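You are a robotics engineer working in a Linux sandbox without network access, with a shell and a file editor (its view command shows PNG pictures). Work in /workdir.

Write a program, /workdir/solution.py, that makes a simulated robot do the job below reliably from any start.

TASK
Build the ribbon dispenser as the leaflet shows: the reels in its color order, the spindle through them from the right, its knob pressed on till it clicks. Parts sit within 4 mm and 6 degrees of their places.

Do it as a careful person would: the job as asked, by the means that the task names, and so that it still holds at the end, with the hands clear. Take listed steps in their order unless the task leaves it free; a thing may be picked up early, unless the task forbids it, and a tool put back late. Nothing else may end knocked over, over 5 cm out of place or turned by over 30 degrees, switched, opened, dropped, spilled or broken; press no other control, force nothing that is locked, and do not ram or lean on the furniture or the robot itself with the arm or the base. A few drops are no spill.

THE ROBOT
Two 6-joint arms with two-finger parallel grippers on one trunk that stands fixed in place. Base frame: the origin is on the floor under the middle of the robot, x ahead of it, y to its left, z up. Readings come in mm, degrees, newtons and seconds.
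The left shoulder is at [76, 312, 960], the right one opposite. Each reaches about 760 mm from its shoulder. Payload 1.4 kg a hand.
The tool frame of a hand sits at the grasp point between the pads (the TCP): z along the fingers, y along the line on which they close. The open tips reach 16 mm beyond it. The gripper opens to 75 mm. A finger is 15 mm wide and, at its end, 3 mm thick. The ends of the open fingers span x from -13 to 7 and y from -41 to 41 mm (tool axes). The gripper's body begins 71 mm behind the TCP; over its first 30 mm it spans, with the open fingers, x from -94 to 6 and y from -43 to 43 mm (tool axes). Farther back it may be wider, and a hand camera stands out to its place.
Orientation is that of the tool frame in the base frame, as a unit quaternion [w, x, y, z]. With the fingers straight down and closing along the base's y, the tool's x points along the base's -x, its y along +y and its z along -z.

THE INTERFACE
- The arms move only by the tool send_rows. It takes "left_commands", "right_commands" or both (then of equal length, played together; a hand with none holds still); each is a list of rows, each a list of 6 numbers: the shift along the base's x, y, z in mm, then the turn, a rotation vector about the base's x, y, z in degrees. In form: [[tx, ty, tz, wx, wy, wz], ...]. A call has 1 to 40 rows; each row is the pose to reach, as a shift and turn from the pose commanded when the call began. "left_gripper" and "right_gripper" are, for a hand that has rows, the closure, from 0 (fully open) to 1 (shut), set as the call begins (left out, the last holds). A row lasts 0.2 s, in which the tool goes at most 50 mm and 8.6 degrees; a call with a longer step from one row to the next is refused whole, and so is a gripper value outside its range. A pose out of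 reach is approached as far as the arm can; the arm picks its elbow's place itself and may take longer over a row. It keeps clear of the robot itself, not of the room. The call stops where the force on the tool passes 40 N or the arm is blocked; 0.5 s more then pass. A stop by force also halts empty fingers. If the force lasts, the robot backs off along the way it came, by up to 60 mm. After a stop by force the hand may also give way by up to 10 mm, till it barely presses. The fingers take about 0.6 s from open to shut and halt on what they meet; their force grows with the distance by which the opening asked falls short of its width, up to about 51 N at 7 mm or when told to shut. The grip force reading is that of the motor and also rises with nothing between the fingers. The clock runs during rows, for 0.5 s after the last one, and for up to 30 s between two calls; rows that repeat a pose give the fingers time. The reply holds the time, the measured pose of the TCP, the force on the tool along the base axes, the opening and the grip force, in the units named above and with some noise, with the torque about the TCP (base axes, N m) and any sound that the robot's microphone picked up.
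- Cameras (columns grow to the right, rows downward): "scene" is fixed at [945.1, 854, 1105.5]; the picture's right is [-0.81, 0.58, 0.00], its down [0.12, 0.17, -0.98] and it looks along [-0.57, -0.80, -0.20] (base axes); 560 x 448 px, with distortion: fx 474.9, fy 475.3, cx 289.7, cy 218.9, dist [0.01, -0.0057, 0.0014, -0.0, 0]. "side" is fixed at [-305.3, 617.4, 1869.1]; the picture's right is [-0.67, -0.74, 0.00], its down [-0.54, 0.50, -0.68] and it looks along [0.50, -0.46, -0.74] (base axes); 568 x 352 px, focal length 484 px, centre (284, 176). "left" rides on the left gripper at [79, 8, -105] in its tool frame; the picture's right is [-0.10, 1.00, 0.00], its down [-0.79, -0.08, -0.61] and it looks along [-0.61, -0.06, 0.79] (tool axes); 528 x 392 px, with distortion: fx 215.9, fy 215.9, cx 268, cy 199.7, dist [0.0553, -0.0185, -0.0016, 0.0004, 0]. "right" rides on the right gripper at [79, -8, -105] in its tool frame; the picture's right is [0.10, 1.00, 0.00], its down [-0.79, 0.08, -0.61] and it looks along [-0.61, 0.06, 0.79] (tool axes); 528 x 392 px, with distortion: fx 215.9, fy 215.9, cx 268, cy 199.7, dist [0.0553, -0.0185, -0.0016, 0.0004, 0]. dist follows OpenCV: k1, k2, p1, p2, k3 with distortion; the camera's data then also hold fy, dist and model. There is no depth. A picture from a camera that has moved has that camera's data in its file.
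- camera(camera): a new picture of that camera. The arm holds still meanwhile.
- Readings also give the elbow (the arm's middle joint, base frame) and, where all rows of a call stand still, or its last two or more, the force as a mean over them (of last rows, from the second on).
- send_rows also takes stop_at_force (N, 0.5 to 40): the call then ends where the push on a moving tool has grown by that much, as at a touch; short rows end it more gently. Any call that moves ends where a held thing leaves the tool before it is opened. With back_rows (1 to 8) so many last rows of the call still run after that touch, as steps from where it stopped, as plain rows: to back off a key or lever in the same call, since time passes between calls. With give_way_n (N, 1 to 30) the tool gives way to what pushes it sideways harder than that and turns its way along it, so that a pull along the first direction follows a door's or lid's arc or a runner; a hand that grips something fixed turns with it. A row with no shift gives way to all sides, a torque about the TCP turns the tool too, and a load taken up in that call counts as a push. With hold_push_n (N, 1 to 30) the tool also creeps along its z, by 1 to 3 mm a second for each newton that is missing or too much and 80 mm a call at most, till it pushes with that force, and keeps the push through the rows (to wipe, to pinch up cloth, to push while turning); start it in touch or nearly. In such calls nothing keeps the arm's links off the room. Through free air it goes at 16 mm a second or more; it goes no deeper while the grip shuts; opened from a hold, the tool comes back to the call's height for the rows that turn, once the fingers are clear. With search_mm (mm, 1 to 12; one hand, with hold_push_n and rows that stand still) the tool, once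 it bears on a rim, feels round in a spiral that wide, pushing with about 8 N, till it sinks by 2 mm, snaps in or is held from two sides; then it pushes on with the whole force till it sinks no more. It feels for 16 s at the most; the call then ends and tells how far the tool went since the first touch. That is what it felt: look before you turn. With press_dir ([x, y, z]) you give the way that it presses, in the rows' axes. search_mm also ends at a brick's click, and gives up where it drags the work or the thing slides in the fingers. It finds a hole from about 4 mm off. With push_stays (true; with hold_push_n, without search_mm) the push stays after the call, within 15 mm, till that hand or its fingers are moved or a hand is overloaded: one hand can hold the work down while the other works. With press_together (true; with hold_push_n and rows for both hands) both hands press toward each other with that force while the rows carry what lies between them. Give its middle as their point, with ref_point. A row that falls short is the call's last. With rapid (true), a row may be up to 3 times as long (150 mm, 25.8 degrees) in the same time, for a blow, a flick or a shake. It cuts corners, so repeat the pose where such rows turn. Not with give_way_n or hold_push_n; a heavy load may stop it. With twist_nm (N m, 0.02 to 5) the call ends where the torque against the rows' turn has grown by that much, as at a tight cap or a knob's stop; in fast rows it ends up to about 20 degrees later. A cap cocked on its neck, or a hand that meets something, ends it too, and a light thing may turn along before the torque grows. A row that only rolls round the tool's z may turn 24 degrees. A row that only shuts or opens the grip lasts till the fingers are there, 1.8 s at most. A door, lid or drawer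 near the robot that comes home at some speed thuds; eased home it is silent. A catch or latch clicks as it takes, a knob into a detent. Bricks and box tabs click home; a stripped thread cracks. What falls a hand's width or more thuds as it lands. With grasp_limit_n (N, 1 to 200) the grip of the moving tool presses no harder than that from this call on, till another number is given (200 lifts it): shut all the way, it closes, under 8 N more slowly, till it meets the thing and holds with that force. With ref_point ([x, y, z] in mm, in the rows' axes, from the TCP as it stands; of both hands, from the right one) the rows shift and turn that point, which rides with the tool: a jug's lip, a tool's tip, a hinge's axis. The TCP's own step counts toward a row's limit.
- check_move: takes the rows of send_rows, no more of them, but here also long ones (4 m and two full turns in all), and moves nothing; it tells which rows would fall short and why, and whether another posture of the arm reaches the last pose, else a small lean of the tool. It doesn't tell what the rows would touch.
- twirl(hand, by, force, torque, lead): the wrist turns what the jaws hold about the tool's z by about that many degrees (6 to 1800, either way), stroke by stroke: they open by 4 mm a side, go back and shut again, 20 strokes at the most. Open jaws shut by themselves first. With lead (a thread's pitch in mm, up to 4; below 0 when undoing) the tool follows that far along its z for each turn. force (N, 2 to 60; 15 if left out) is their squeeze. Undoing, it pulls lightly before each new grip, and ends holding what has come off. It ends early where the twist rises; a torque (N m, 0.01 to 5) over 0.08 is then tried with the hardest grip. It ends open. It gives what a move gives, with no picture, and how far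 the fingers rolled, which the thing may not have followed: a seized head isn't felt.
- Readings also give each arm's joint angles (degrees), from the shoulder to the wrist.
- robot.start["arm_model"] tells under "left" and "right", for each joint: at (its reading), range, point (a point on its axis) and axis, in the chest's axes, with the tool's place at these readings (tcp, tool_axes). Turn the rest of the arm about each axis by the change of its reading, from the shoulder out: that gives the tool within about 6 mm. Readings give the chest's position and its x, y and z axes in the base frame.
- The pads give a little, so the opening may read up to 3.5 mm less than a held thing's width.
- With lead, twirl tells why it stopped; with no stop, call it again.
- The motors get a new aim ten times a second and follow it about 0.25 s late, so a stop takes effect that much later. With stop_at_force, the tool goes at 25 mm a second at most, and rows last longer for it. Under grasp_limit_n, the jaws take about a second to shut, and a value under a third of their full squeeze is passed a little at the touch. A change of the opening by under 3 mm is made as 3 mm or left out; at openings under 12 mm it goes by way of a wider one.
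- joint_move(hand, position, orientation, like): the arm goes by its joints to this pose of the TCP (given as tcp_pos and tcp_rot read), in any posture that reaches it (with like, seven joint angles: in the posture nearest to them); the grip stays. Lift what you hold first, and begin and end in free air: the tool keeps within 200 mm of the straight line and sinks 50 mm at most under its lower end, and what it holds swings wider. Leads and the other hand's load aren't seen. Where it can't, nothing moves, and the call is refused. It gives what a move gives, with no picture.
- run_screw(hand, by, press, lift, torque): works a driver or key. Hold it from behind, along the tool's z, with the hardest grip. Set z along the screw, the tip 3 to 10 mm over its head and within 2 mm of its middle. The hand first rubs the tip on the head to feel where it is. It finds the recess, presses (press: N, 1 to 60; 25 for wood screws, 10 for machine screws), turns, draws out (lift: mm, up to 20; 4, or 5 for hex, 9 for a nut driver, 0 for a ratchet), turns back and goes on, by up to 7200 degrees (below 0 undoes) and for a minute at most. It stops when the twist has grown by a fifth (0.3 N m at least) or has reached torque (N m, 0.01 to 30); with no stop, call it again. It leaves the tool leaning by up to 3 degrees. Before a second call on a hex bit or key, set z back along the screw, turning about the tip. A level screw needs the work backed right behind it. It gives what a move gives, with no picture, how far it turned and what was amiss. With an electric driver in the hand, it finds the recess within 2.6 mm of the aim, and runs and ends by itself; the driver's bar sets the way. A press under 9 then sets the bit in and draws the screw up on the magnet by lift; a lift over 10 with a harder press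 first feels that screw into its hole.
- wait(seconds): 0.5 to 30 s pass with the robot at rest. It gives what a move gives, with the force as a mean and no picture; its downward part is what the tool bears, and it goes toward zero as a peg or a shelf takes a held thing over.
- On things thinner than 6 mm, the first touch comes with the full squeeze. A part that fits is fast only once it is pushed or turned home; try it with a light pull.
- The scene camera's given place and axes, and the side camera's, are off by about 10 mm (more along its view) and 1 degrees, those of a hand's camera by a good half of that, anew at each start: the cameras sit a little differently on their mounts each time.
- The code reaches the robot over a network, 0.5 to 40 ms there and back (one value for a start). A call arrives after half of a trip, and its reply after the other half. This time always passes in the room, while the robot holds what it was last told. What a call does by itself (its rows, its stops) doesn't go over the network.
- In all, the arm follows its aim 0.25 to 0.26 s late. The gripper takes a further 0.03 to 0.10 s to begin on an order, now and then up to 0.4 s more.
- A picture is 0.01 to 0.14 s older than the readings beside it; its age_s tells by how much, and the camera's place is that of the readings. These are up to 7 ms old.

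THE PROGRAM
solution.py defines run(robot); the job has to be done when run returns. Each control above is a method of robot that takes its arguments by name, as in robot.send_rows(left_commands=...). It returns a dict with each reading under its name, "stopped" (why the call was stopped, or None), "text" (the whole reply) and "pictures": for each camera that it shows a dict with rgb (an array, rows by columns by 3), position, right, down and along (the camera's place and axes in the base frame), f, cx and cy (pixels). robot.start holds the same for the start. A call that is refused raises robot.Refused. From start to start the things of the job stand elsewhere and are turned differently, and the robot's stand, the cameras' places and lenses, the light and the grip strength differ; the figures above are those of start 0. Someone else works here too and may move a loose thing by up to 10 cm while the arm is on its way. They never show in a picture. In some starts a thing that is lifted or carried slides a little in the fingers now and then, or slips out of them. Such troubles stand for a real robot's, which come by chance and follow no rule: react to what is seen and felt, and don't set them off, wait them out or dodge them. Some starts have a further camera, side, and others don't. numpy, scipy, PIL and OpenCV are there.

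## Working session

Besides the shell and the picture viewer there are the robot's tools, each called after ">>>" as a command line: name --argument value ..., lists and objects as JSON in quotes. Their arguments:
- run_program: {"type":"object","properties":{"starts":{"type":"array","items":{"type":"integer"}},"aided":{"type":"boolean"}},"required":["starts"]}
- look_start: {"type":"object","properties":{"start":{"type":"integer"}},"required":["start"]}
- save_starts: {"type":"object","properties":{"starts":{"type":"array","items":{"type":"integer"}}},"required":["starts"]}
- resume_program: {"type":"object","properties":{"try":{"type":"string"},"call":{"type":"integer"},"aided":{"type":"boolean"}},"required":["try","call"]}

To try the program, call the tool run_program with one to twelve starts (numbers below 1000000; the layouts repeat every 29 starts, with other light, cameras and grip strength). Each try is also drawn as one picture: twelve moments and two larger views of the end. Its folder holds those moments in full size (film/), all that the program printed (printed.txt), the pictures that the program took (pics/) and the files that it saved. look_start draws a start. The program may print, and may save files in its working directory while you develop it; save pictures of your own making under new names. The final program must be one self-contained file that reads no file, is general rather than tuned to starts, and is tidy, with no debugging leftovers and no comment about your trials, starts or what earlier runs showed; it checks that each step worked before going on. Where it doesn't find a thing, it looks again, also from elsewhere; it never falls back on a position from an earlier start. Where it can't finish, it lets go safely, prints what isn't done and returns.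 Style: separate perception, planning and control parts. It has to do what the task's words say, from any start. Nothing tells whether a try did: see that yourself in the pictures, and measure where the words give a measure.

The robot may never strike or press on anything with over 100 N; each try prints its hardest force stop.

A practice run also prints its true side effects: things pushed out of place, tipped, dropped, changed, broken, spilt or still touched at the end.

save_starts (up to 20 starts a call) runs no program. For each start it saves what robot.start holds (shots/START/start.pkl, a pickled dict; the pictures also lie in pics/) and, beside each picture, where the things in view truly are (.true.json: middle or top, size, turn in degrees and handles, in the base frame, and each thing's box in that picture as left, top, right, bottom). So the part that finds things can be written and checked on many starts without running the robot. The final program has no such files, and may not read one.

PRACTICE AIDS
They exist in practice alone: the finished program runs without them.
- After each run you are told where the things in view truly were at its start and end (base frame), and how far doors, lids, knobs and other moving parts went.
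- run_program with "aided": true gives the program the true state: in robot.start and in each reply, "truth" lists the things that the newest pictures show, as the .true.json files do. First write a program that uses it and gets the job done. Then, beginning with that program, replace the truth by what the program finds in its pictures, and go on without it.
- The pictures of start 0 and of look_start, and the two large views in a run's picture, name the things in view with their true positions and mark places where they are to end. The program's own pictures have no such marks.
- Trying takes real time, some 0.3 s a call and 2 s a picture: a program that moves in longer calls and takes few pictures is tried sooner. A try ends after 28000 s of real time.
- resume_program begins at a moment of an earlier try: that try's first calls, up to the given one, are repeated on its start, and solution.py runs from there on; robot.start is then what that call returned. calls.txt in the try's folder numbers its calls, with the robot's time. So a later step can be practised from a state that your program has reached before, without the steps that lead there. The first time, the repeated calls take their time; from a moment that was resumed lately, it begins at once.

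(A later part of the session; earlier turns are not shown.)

View /workdir/view/a.png

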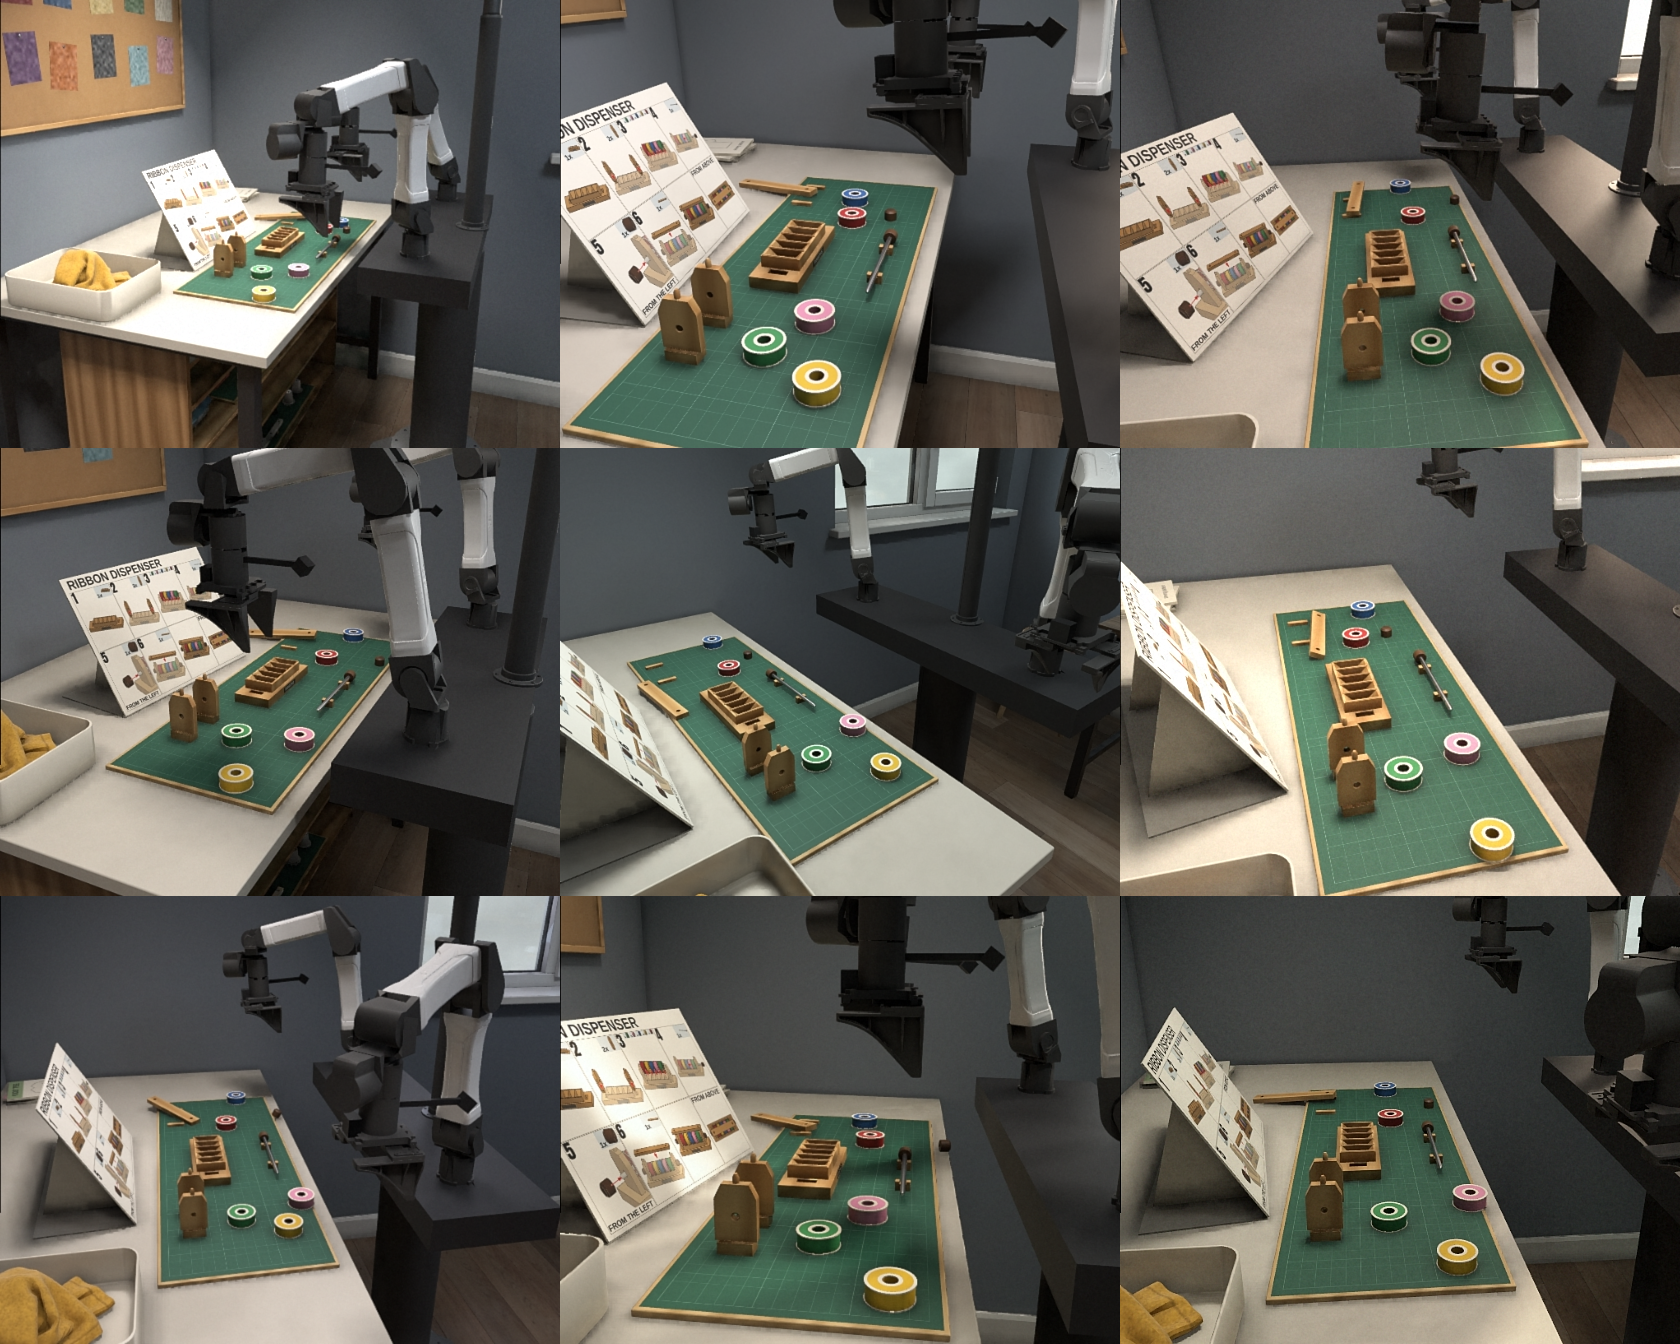

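```bash
cd /workdir; cat > dev/kin.py <<'E'
import numpy as np
from scipy.spatial.transform import Rotation as Ro
def rot(v): return Ro.from_rotvec(np.radians(np.asarray(v,float))).as_matrix()
def rvec(R): return np.degrees(Ro.from_matrix(R).as_rotvec())
def quat2R(q): return Ro.from_quat([q[1],q[2],q[3],q[0]]).as_matrix()
def Rx(a): return rot([a,0,0])
def Ry(a): return rot([0,a,0])
def Rz(a): return rot([0,0,a])
DOWN=np.diag([-1.,1,-1])
SG={'left':1,'right':-1}
LIM=np.array([[-148,173],[-88,118],[2,175],[-88,88],[2,178],[-118,118]],float)
def fk(h,q):
    s=SG[h]
    R=Rz(-s*q[0]); p=np.array([60,300*s,960.])+R@[20,0,0]
    R=R@Ry(q[1]); p=p+R@[0,0,264]
    R=R@Ry(q[2]-90); p=p+R@[245,0,60]
    R=R@Ry(q[3]-90); p=p+R@[0,0,-74]
    R=R@Rx(s*(q[4]-90))@Rz(s*q[5]); p=p+R@[-44,0,-166.3]
    return p,R@DOWN
def ik(h,p,R):
    s=SG[h]; M=R@DOWN
    W=p-M@[-44,0,-166.3]-np.array([60,300*s,960.])
    psi=np.arctan2(W[1],W[0]); A=Rz(-np.degrees(psi))@M
    z=A[:,2]
    th=np.arctan2(z[0],z[2]); a5=-np.arcsin(np.clip(z[1],-1,1))
    B=Rx(-np.degrees(a5))@Ry(-np.degrees(th))@A
    a6=np.arctan2(B[1,0],B[0,0])
    r=np.hypot(W[0],W[1])-20+74*np.sin(th); k=W[2]+74*np.cos(th)
    L1,L2=264,np.hypot(245,60); d=np.hypot(r,k)
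    c=(d*d-L1*L1-L2*L2)/(2*L1*L2)
    if abs(c)>1: return None,d
    e=np.arccos(c)
    q2=np.arctan2(r,k)-np.arctan2(L2*np.sin(e),L1+L2*np.cos(e))
    q3=np.degrees(e)+np.degrees(np.arctan2(60,245))
    q2=np.degrees(q2)
    return np.array([-s*np.degrees(psi),q2,q3,np.degrees(th)+180-q2-q3,90+s*np.degrees(a5),s*np.degrees(a6)]),d
def ok(h,p,R,m=3):
    q,d=ik(h,p,R)
    return q is not None and d<510 and np.all(q>LIM[:,0]+m) and np.all(q<LIM[:,1]-m)
def tool(yaw,tilt,side=0,roll=0):
    "heading yaw, leaning outward by tilt, sideways by side, rolled"
    return Rz(yaw)@Ry(-tilt)@Rx(side)@Rz(roll)@DOWN
E
cat > dev/k1.py <<'E'
import sys; sys.path.insert(0,'dev')
from kin import *
import pickle
np.set_printoptions(precision=2,suppress=True,linewidth=160)
for s in range(4):
  d=pickle.load(open(f'shots/{s}/start.pkl','rb'))
  for h in SG:
    q=np.delete(d['arm_model'][h]['at'],2); p,R=fk(h,q)
    print(p-d[h+'_tcp_pos'],rvec(R@quat2R(d[h+'_tcp_rot']).T),ik(h,p,R)[0]-q)
rng=np.random.default_rng(0)
for i in range(4):
    q=np.array([0,30,70,30,90,0])+rng.uniform(-40,40,6)
    for h in SG: print(ik(h,*fk(h,q))[0]-q)
E
python3 dev/k1.py
cat > solution.py <<'E'
import sys,os,pickle,time
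import numpy as np
sys.path.insert(0,'/workdir/dev')
from kin import *
np.set_printoptions(precision=2,suppress=True,linewidth=160)
def run(robot):
    print(os.getcwd(),os.cpu_count(),[a for a in dir(robot) if a[0]!='_'])
    st=robot.start
    cmd={h:(np.array(st[h+'_tcp_pos']),quat2R(st[h+'_tcp_rot'])) for h in SG}
    log=[]
    last=[st]
    def go(h,p,R,grip=None):
        p=np.array(p,float)
        if not ok(h,p,R): print('NOT OK',h,p,ik(h,p,R)); return False
        p0,R0=cmd[h]; dp=p-p0; w=rvec(R@R0.T)
        n=int(max(np.linalg.norm(dp)/30,np.linalg.norm(w)/6,1))+1
        rows=[list(np.r_[dp,w]*(i+1)/n) for i in range(n)]+[list(np.r_[dp,w])]*2
        kw={h+'_commands':rows}
        if grip is not None: kw[h+'_gripper']=grip
        t=time.time(); r=robot.send_rows(**kw); last[0]=r
        cmd[h]=(p,R)
        q=np.delete(r[h+'_joint angles'],2)
        print(h,r['stopped'],'t',r['t'],'real %.1f'%(time.time()-t),'dp',np.array(r[h+'_tcp_pos'])-p,'dw',rvec(quat2R(r[h+'_tcp_rot'])@R.T),'dq',q-ik(h,p,R)[0],'F',r[h+'_contact_force'],list(r['pictures']))
        return True
    def pic(c,name):
        t=time.time(); r=robot.camera(camera=c); print('pic',name,'real %.1f'%(time.time()-t))
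        log.append((name,c,r))
        return r
    b=np.array([455,-40,749.])
    def look(h,name,target,dist,yaw,tilt,side=0,roll=0,grip=None):
        R=tool(yaw,tilt,side,roll); p=np.array(target)-R[:,2]*dist
        if go(h,p,R,grip): pic(h,name)
    r=robot.send_rows(left_commands=[[0]*6]*2,right_commands=[[0]*6]*2); print(r['text']); print([k for k in r])
    print(robot.check_move(left_commands=[[100,0,0,0,0,0],[600,0,0,0,0,0]]))
    go('right',[300,-420,980],tool(0,10))
    go('left',[330,250,980],tool(-20,20))
    pic('left','l0')
    look('left','post1',[505,160,820],110,0,35)
    look('left','post2',[505,160,820],100,-45,35)
    look('left','post3',[505,160,840],70,-60,10)
    look('left','post4',[505,160,820],110,-80,50)
    look('left','base0',b+[0,0,40],170,-40,20)
    look('left','base1',b+[0,60,40],80,-45,0)
    look('left','base2',b+[0,60,40],80,-80,20)
    look('left','base3',b+[0,0,40],80,-10,25)
    look('left','base4',b+[0,0,40],70,-10,0)
    look('left','leaf',b+[210,0,130],130,-5,45)
    look('left','spin',[309,40,770],80,-45,0)
    look('left','spin2',[309,0,770],80,-5,0)
    go('left',[300,380,980],tool(0,10))
    pic('left','open')
    go('left',[300,380,980],tool(0,10),0.5)
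    pic('left','half')
    go('left',[300,380,980],tool(0,10),1.0)
    pic('left','shut')
    look('right','rail',[549,-350,765],130,0,20)
    look('right','rail2',[549,-350,765],70,0,10)
    look('right','knob',[334,-283,765],60,0,0)
    look('right','head',[309,-140,765],70,0,0)
    look('right','head2',[309,-140,765],70,60,10)
    look('right','reel',[449,-210,765],60,10,10)
    look('right','base5',b+[0,-60,40],80,45,0)
    look('right','base6',b+[0,-60,40],80,80,20)
    look('right','base7',b+[0,-60,40],70,10,0)
    pic('scene','scene'); pic('side','side')
    pickle.dump(log,open('log.pkl','wb'))
E
```

```text
[-0.08  0.17  0.  ] [ 0.04 -0.05 -0.02] [ 0.  0. -0. -0.  0. -0.]
[ 0.12 -0.08  0.03] [-0.03  0.08  0.03] [-0. -0.  0. -0.  0. -0.]
[ 0.22 -0.07  0.02] [ 0.03 -0.04 -0.03] [ 0.  0.  0. -0.  0.  0.]
[-0.   -0.04 -0.21] [-0.1   0.06 -0.  ] [ 0. -0.  0. -0.  0.  0.]
[ 0.06 -0.07  0.12] [-0.08 -0.08 -0.06] [ 0.  0. -0.  0.  0.  0.]
[-0.21 -0.13 -0.11] [-0.03  0.05 -0.03] [-0. -0. -0.  0.  0. -0.]
[-0.19 -0.14  0.09] [-0.06 -0.   -0.1 ] [-0.  0.  0. -0.  0. -0.]
[-0.21 -0.28 -0.14] [ 0.   -0.04  0.02] [ 0.  0.  0. -0.  0. -0.]
[-0. -0.  0. -0. -0.  0.]
[-0. -0.  0. -0. -0.  0.]
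[ 0.  0. -0.  0.  0.  0.]
[ 0.  0. -0.  0.  0.  0.]
[-0.  0. -0.  0. -0. -0.]
[-0.  0. -0.  0. -0. -0.]
[ 0.  0. -0.  0.  0. -0.]
[ 0.  0. -0.  0.  0. -0.]
```

>>> run_program --starts '[4]' --aided true

```text
start 4: the program ran to its end; ended at 58 s after 49 calls; force stops 0; side effects: none; picture: runs/004_start4/film.png
truly, at the start (base frame, mm): dispenser base middle [455.0, -40.0, 771.0], turned -90.0 degrees; end post middle [505.0, 160.0, 799.0], turned -90.0 degrees; end post middle [505.0, 240.0, 799.0], turned -90.0 degrees; ribbon reel middle [449.0, -210.0, 760.0], turned -136.0 degrees; ribbon reel middle [354.0, 330.0, 760.0], turned 29.0 degrees; ribbon reel middle [423.0, -390.0, 760.0], turned -61.0 degrees; ribbon reel middle [325.0, 160.0, 760.0], turned -159.0 degrees; ribbon reel middle [421.0, 189.0, 760.0], turned 112.0 degrees; reel spindle middle [309.0, -45.0, 765.0], turned -180.0 degrees; top rail middle [549.0, -350.0, 761.0], turned 70.0 degrees; spindle knob middle [334.0, -283.0, 759.0], turned 90.0 degrees; ribbon dispenser board middle [415.0, -40.0, 752.0], turned -90.0 degrees
truly, at the end (base frame, mm): dispenser base middle [455.0, -40.0, 771.0], turned -90.0 degrees; end post middle [505.0, 160.0, 799.0], turned -90.0 degrees; end post middle [505.0, 240.0, 799.0], turned -90.0 degrees; ribbon reel middle [449.0, -210.0, 760.0], turned -136.0 degrees; ribbon reel middle [354.0, 330.0, 760.0], turned 29.0 degrees; ribbon reel middle [423.0, -390.0, 760.0], turned -61.0 degrees; ribbon reel middle [325.0, 160.0, 760.0], turned -159.0 degrees; ribbon reel middle [421.0, 189.0, 760.0], turned 112.0 degrees; reel spindle middle [309.0, -45.0, 765.0], turned -180.0 degrees; top rail middle [549.0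, -350.0, 761.0], turned 70.0 degrees; spindle knob middle [334.0, -283.0, 759.0], turned 90.0 degrees; ribbon dispenser board middle [415.0, -40.0, 752.0], turned -90.0 degrees; ribbon dispenser leaflet middle [742.0, 12.0, 873.0], turned -88.0 degrees
real 0.8 dp [-1.6   0.43  4.8 ] dw [-1.12 -0.21 -0.94] dq [-0.15 -1.65  1.77 -1.26 -0.94 -0.86] F [-6.4, 7.5, -1.9] []
pic base3 real 0.5
NOT OK left [455. -40. 859.] (None, np.float64(557.1488238798405))
NOT OK left [573.43 -31.99 970.92] (array([ 37.21,  64.09,  16.12,  59.55, 112.14,  24.01]), np.float64(516.1307630861274))
left None t 26.7 real 0.6 dp [  6.2  -0.6 -11.2] dw [ 0.88 -0.86  1.21] dq [-0.2   1.96 -0.45 -1.51  1.2   1.  ] F [5.5, -5.2, -1.1] []
pic spin real 0.3
left None t 29.0 real 0.5 dp [3.1 3.6 2.7] dw [-0.3  -1.59 -0.73] dq [-0.26 -1.49  1.5  -1.31  0.9  -0.96] F [-6.3, 6.8, -1.7] []
pic spin2 real 0.3
left None t 32.7 real 0.9 dp [-3.1  2.9 -8. ] dw [0.62 1.17 0.86] dq [-0.35  0.56  1.4  -0.92  0.99  0.3 ] F [-0.1, -0.1, -3.8] []
pic open real 0.5
left None t 34.4 real 0.4 dp [-2.8  2.8 -7.9] dw [0.63 1.17 0.74] dq [-0.25  0.56  1.3  -0.92  0.99  0.3 ] F [-1.3, -1.4, -3.6] []
pic half real 0.4
left None t 35.9 real 0.3 dp [-2.6  2.7 -7.7] dw [0.62 1.05 0.74] dq [-0.25  0.56  1.3  -0.92  0.89  0.3 ] F [-0.9, 0.3, -3.3] []
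pic shut real 0.3
right None t 38.4 real 0.7 dp [-10.94   0.3    2.84] dw [0.9  1.24 0.86] dq [-0.45 -1.39  1.36  1.41 -1.13 -0.95] F [-6.5, -0.7, -0.8] []
pic rail real 0.5
right None t 40.0 real 0.4 dp [ 2.56 -4.1   6.16] dw [ 0.85 -1.82  0.76] dq [-0.79 -1.48  1.37 -1.44 -1.39 -1.38] F [-11.3, -0.5, -0.8] []
pic rail2 real 0.3
right None t 42.5 real 0.7 dp [-5.5  0.2 -4.9] dw [1.03 2.18 0.34] dq [-0.46  1.56 -0.38  1.02 -1.1  -0.86] F [3.9, -0.6, -0.6] []
pic knob real 0.4
right None t 44.4 real 0.6 dp [-1.3  0.2 -0.5] dw [ 1.49 -0.34  0.69] dq [-0.34 -0.91  1.44 -1.52 -1.1  -1.04] F [-4.2, -2.9, -0.9] []
pic head real 0.4
right None t 47.5 real 0.9 dp [-0.62 -5.77 -3.14] dw [-1.73  1.27 -1.56] dq [-0.53  1.37 -0.9   1.35  0.93  1.02] F [5.0, 2.3, -0.5] []
pic head2 real 0.4
right None t 50.2 real 0.7 dp [1.36 5.71 5.31] dw [ 1.2  -1.43  1.5 ] dq [ 0.4  -1.33  0.8  -1.08 -1.12 -0.95] F [-6.4, -1.4, -0.2] []
pic reel real 0.5
right None t 52.5 real 0.6 dp [1.8 2.6 8.2] dw [ 1.44 -1.39 -1.21] dq [-0.17 -1.75  1.05 -1.2  -0.7   1.13] F [-10.6, -4.8, -1.2] []
pic base5 real 0.3
right None t 54.8 real 0.7 dp [ -4.15  -1.95 -10.68] dw [-1.72  2.37 -1.15] dq [ 0.25  2.17 -1.22  1.51  0.93  1.32] F [8.1, 3.7, -0.9] []
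pic base6 real 0.4
right None t 58.3 real 1.0 dp [2.7 0.1 7. ] dw [ 1.7  -1.    0.67] dq [-0.45 -1.6   1.25 -1.25 -1.1  -1.05] F [-9.8, -5.3, -1.9] []
pic base7 real 0.5
pic scene real 0.4
pic side real 0.2
```

```bash
cd /workdir; ls runs/004_start4 runs/004_start4/pics | head -30; head -45 runs/004_start4/printed.txt | cut -c1-400; head -5 runs/004_start4/calls.txt | cut -c1-300; cat > dev/mont.py <<'E'
import sys,pickle,numpy as np,cv2
from PIL import Image
def mont(ims,cols,out,scale=1):
    ims=[cv2.resize(i,None,fx=scale,fy=scale,interpolation=cv2.INTER_CUBIC) if scale!=1 else i for i in ims]
    h=max(i.shape[0] for i in ims);w=max(i.shape[1] for i in ims)
    rows=(len(ims)+cols-1)//cols
    W=np.zeros((rows*h,cols*w,3),np.uint8)
    for k,i in enumerate(ims): W[k//cols*h:k//cols*h+i.shape[0],k%cols*w:k%cols*w+i.shape[1]]=i
    Image.fromarray(W).save(out)
def lab(im,t):
    im=np.ascontiguousarray(im).copy(); cv2.putText(im,str(t),(4,14),0,0.5,(255,255,0),1); return im
E
python3 -c "
import sys;sys.path.insert(0,'dev')
from mont import *
L=pickle.load(open('runs/004_start4/log.pkl','rb'))
print([l[0] for l in L]); print(L[0][2].keys())
ims=[lab(r['pictures'][c]['rgb'][::-1,::-1],n) for n,c,r in L if c in('left','right')]
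mont(ims[:12],3,'view/a.png');mont(ims[12:],3,'view/b.png')
"
```

```text
runs/004_start4:
calls.txt
film
film.png
log.pkl
pics
printed.txt
solution.py

runs/004_start4/pics:
000_left.json
000_left.png
000_right.json
000_right.png
000_scene.json
000_scene.png
000_side.json
000_side.png
006_left.json
006_left.png
008_left.json
008_left.png
010_left.json
010_left.png
013_left.json
013_left.png
015_left.json
015_left.png
018_left.json
018_left.png
/workdir/runs/004_start4 2 ['Refused', 'start']
t: 0.9
left_tcp_pos: [244.4, 485.0, 1007.8]
left_tcp_rot: [-0.01, -0.007, 1.0, 0.007]
left_contact_force: [0.5, 0.8, 0.7]
left_mean force: [0.31, 0.04, -0.01]
left_torque: [-0.01, -0.01, 0.0]
left_opening: 75.1
left_finger_force: 0.1
left_joint angles: [-38.4, 5.4, 0.0, 92.9, 82.1, 91.3, -37.6]
left_elbow: [94.9, 327.9, 1223.0]
right_tcp_pos: [317.0, -111.3, 977.8]
right_tcp_rot: [0.01, -0.01, 1.0, -0.002]
right_contact_force: [0.3, 0.3, -1.0]
right_mean force: [-0.43, -0.08, -0.01]
right_torque: [0.0, 0.0, -0.01]
right_opening: 75.1
right_finger_force: 0.0
right_joint angles: [32.6, 17.5, 0.0, 84.5, 77.0, 90.8, 31.4]
right_elbow: [143.9, -246.0, 1212.0]
left joints allow a turn about the tool's z of: [80.0, -170.0]
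right joints allow a turn about the tool's z of: [80.0, -160.0]
chest position: [0.0, 0.0, 959.9]
chest axes: [[1.0, 0.0, 0.0], [0.0, 1.0, 0.0], [0.0, 0.0, 1.0]]
['stopped', 'text', 't', 'left_tcp_pos', 'left_tcp_rot', 'left_contact_force', 'left_mean force', 'left_torque', 'left_opening', 'left_finger_force', 'left_joint angles', 'left_elbow', 'right_tcp_pos', 'right_tcp_rot', 'right_contact_force', 'right_mean force', 'right_torque', 'right_opening', 'right_finger_force', 'right_joint angles', 'right_elbow', "left joints allow a turn about the tool's z o
{'stopped': None, 'text': 'left hand would fall short: row 2 (row 2: joint 4 at its end (1 is at the shoulder); short by 496.0 mm and 0.0 degrees; no clear posture reaches the last pose from here)', 'left hand would fall short': 'row 2 (row 2: joint 4 at its end (1 is at the shoulder); short by 496.0 mm and 0.0 degrees; no clear posture reaches the last pose from here)', 'truth': [{'name': 'dispen
right None t 4.0 real 0.8 dp [-10.2   2.1  -0.2] dw [-0.04  1.74 -0.81] dq [-0.05 -0.74  0.9   1.41  0.95  0.71] F [-3.7, 1.7, -2.0] []
left None t 6.7 real 0.7 dp [-1.2  2.7  1.6] dw [ 0.12  0.42 -0.82] dq [-0.52  0.16 -0.58  1.04 -0.37 -1.32] F [4.0, 0.1, 3.5] []
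pic l0 real 0.6
left None t 8.8 real 0.6 dp [-11.31   4.    -6.21] dw [ 0.16  1.76 -1.27] dq [-0.36 -0.9   1.95  0.57 -1.3  -1.07] F [-5.5, 3.2, -2.3] []
pic post1 real 0.4
left None t 11.4 real 0.6 dp [-1.34  1.14  1.78] dw [ 0.4  -0.71  1.11] dq [ 0.29 -1.13  1.17 -1.01  1.2   0.95] F [-6.5, -0.2, -1.2] []
pic post2 real 0.3
left None t 13.4 real 0.5 dp [-1.22 -1.13  4.36] dw [-1.47 -0.51  0.71] dq [-0.25 -1.44  1.34 -0.97 -1.08  0.61] F [-11.0, 3.7, -2.7] []
pic post3 real 0.5
left None t 15.9 real 0.6 dp [5.23 2.52 0.49] dw [ 1.06 -0.82  0.72] dq [ 0.11 -0.22 -0.12 -1.45  1.2   1.09] F [2.4, -0.4, 0.8] []
pic post4 real 0.5
left None t 18.6 real 0.7 dp [-3.46 -2.17  5.65] dw [-1.56 -0.61 -1.25] dq [ 0.16 -2.    2.09 -1.59 -1.19 -0.69] F [-7.0, 6.0, -3.7] []
pic base0 real 0.5
NOT OK left [455.  20. 869.] (None, np.float64(529.1026180089767))
left None t 20.9 real 0.6 dp [ 2.45 -0.25 14.92] dw [ 0.01 -1.56  0.82] dq [ 0.17 -1.54 -0.74  0.84  1.04  0.9 ] F [0.6, -1.1, 2.7] []
pic base2 real 0.3
left None t 24.2 real 0.8 dp [-1.6   0.43  4.8 ] dw [-1.12 -0.21 -0.94] dq [-0.15 -1.65  1.77 -1.26 -0.94 -0.86] F [-6.4, 7.5, -1.9] []
pic base3 real 0.5
NOT OK left [455. -40. 859.] (None, np.float64(557.1488238798405))
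1 0.9 s send_rows
2 0.9 s check_move
3 4.0 s send_rows
4 6.7 s send_rows
5 6.7 s camera
['l0', 'post1', 'post2', 'post3', 'post4', 'base0', 'base2', 'base3', 'spin', 'spin2', 'open', 'half', 'shut', 'rail', 'rail2', 'knob', 'head', 'head2', 'reel', 'base5', 'base6', 'base7', 'scene', 'side']
dict_keys(['stopped', 'text', 'taken', 'truth', 'pictures'])
```

View /workdir/view/a.png

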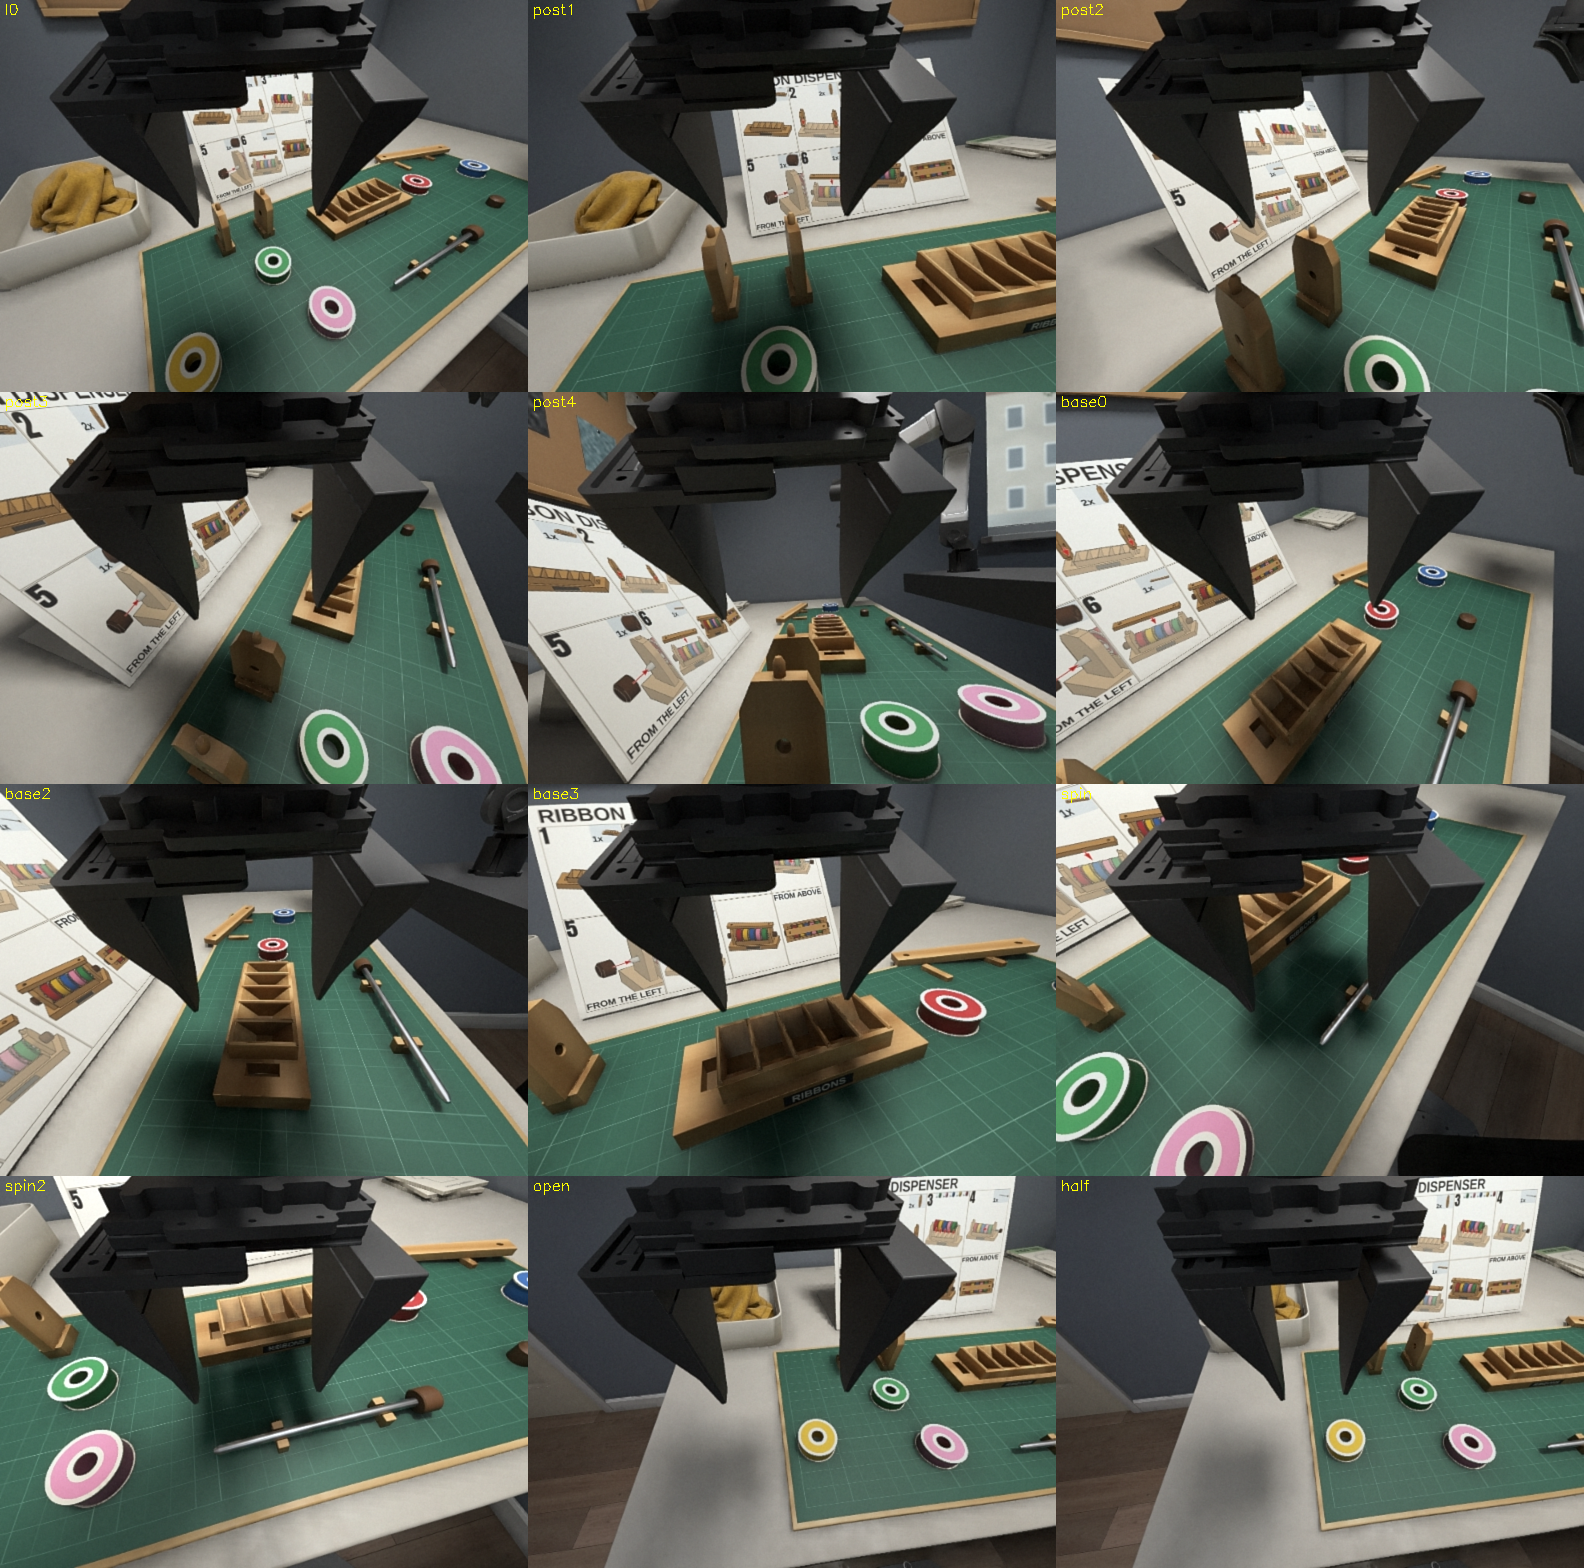

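View /workdir/view/b.png

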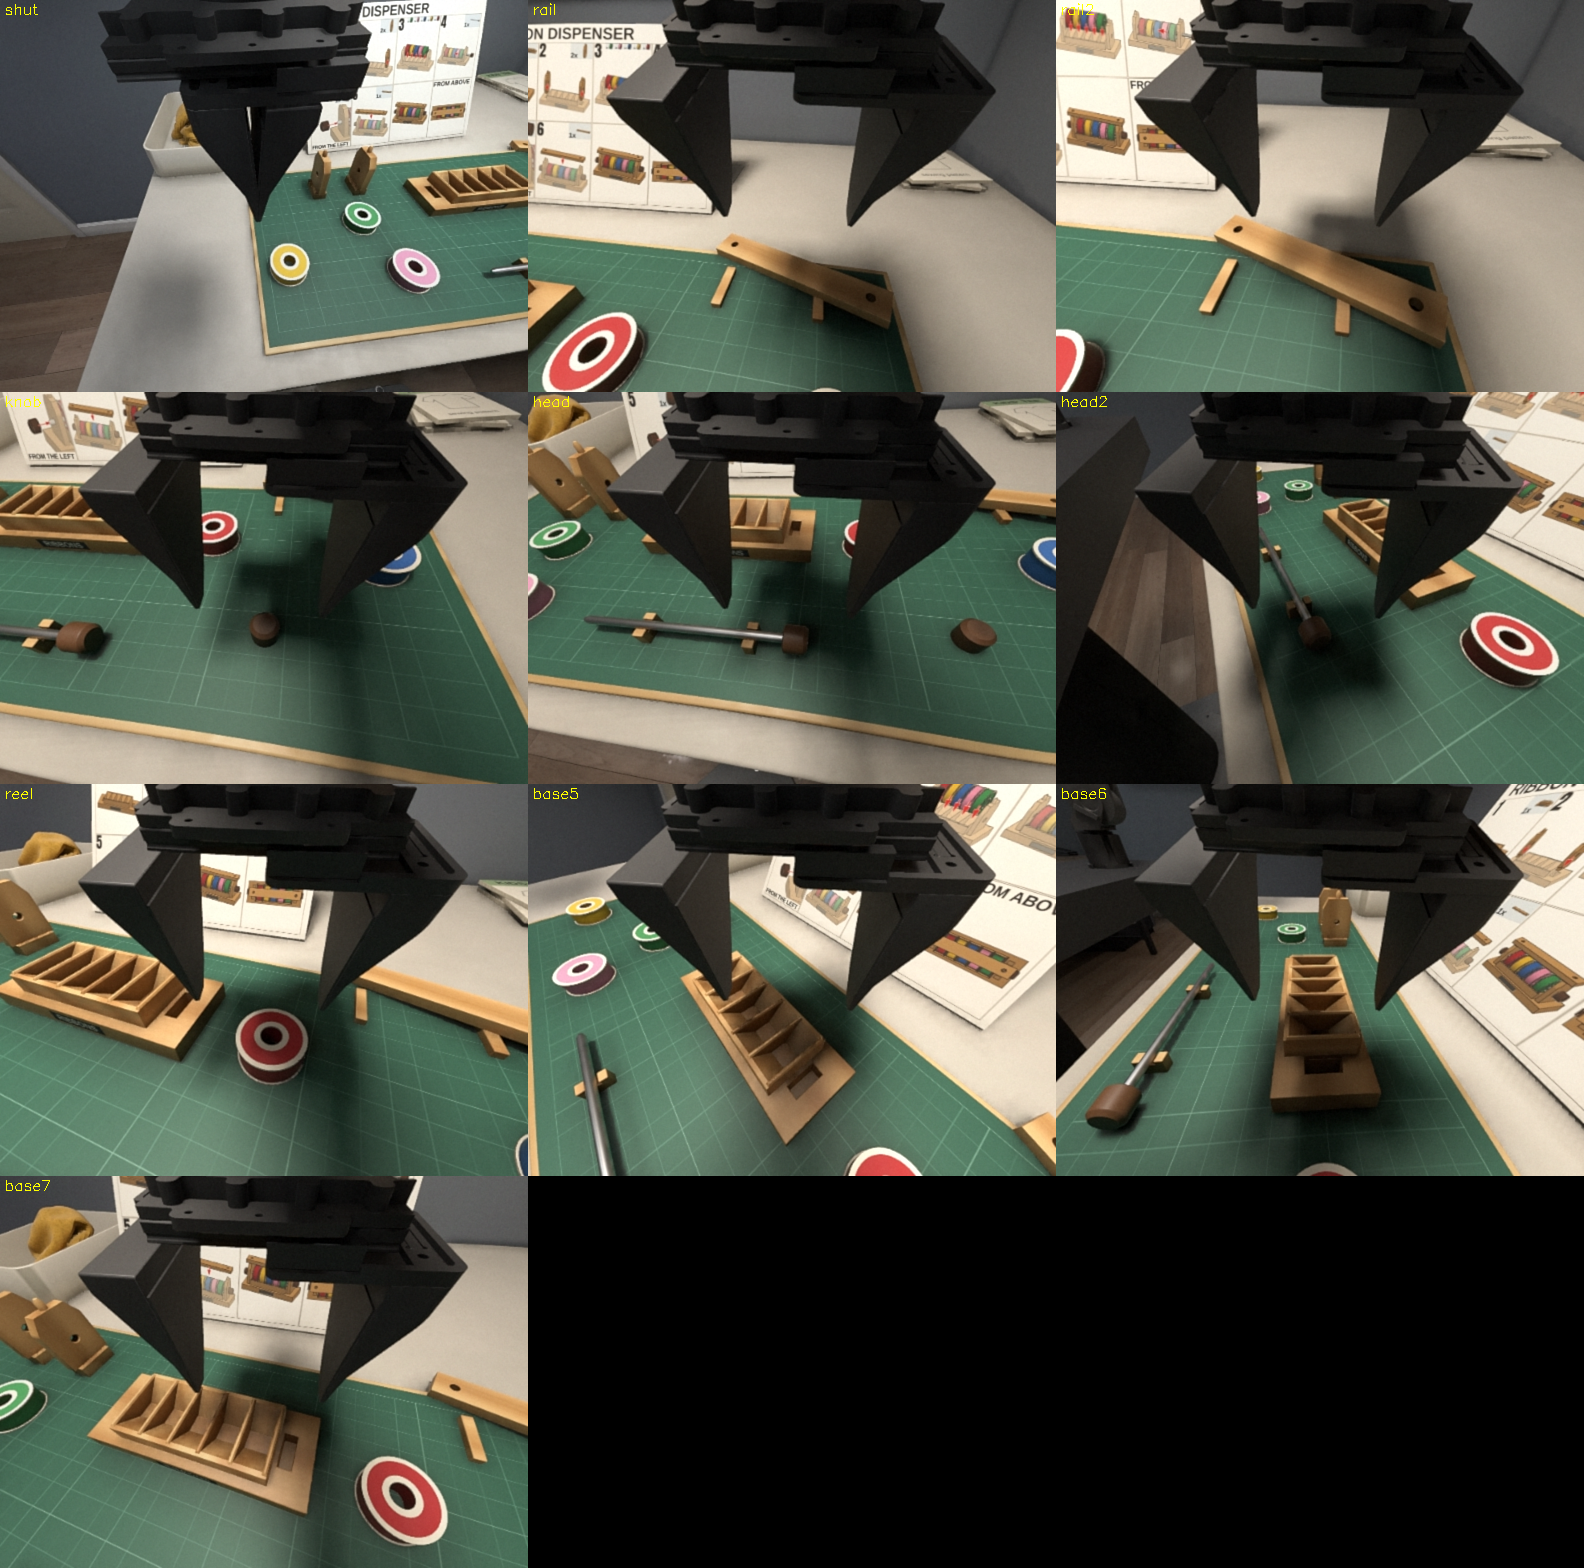

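```bash
cd /workdir; cat > dev/cam.py <<'E'
import numpy as np,cv2,pickle
from kin import *
class Cam:
    def __init__(s,p):
        s.rgb=p['rgb']; s.t=np.array(p['position'],float)
        R=np.array([p['right'],p['down'],p['along']],float).T
        u,_,v=np.linalg.svd(R); s.R=u@v
        s.f=p['f'];s.fy=p.get('fy',p['f']);s.cx=p['cx'];s.cy=p['cy'];s.dist=np.array(p.get('dist',[0]*5),float)
    def proj(s,X):
        d=(np.asarray(X,float)-s.t)@s.R; z=np.maximum(d[...,2],1e-3); x=d[...,0]/z;y=d[...,1]/z
        k1,k2,p1,p2,k3=s.dist; r=np.minimum(x*x+y*y,3.0); g=1+k1*r+k2*r*r+k3*r**3
        x,y=x*g+2*p1*x*y+p2*(r+2*x*x), y*g+p1*(r+2*y*y)+2*p2*x*y
        return np.stack([s.f*x+s.cx,s.fy*y+s.cy],-1)
    def ray(s,uv):
        uv=np.asarray(uv,float); K=np.array([[s.f,0,s.cx],[0,s.fy,s.cy],[0,0,1]])
        n=cv2.undistortPointsIter(uv.reshape(-1,1,2),K,s.dist,None,None,(3,30,1e-8)).reshape(uv.shape)
        d=np.concatenate([n,np.ones(n.shape[:-1]+(1,))],-1)@s.R.T
        return d/np.linalg.norm(d,axis=-1,keepdims=True)
    def hit(s,uv,z):
        d=s.ray(uv); return s.t+d*((z-s.t[2])/d[...,2])[...,None]
    def warp(s,X,img=None):
        m=s.proj(X).astype(np.float32)
        return cv2.remap(s.rgb if img is None else img,m[...,0],m[...,1],cv2.INTER_CUBIC)
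E
python3 -c "
import sys;sys.path.insert(0,'dev')
from mont import *
from cam import *
L=pickle.load(open('runs/004_start4/log.pkl','rb'))
C={n:Cam(r['pictures'][c]) for n,c,r in L}
v,u=np.mgrid[0:400,0:900]
X=np.stack([415+200-v,-40+450-u,749+0*u],-1)
mont([lab(C[n].warp(X),n) for n in ['l0','shut','spin2','head','reel','base7','rail','side']],2,'view/a.png')
def crop(n,x,y,w=130,h=130): return lab(cv2.resize(C[n].rgb[::-1,::-1][y:y+h,x:x+w],(520,520),interpolation=cv2.INTER_CUBIC),n)
mont([crop('post1',160,200),crop('post2',195,205),crop('post4',185,225,160,160),crop('base3',0,205),crop('base2',190,200,135,135),crop('base7',80,170,180,180),crop('head2',200,160,110,110),crop('spin2',290,180,110,110),crop('knob',225,195,80,80)],3,'view/b.png')
"
```

```text
(no output)
```

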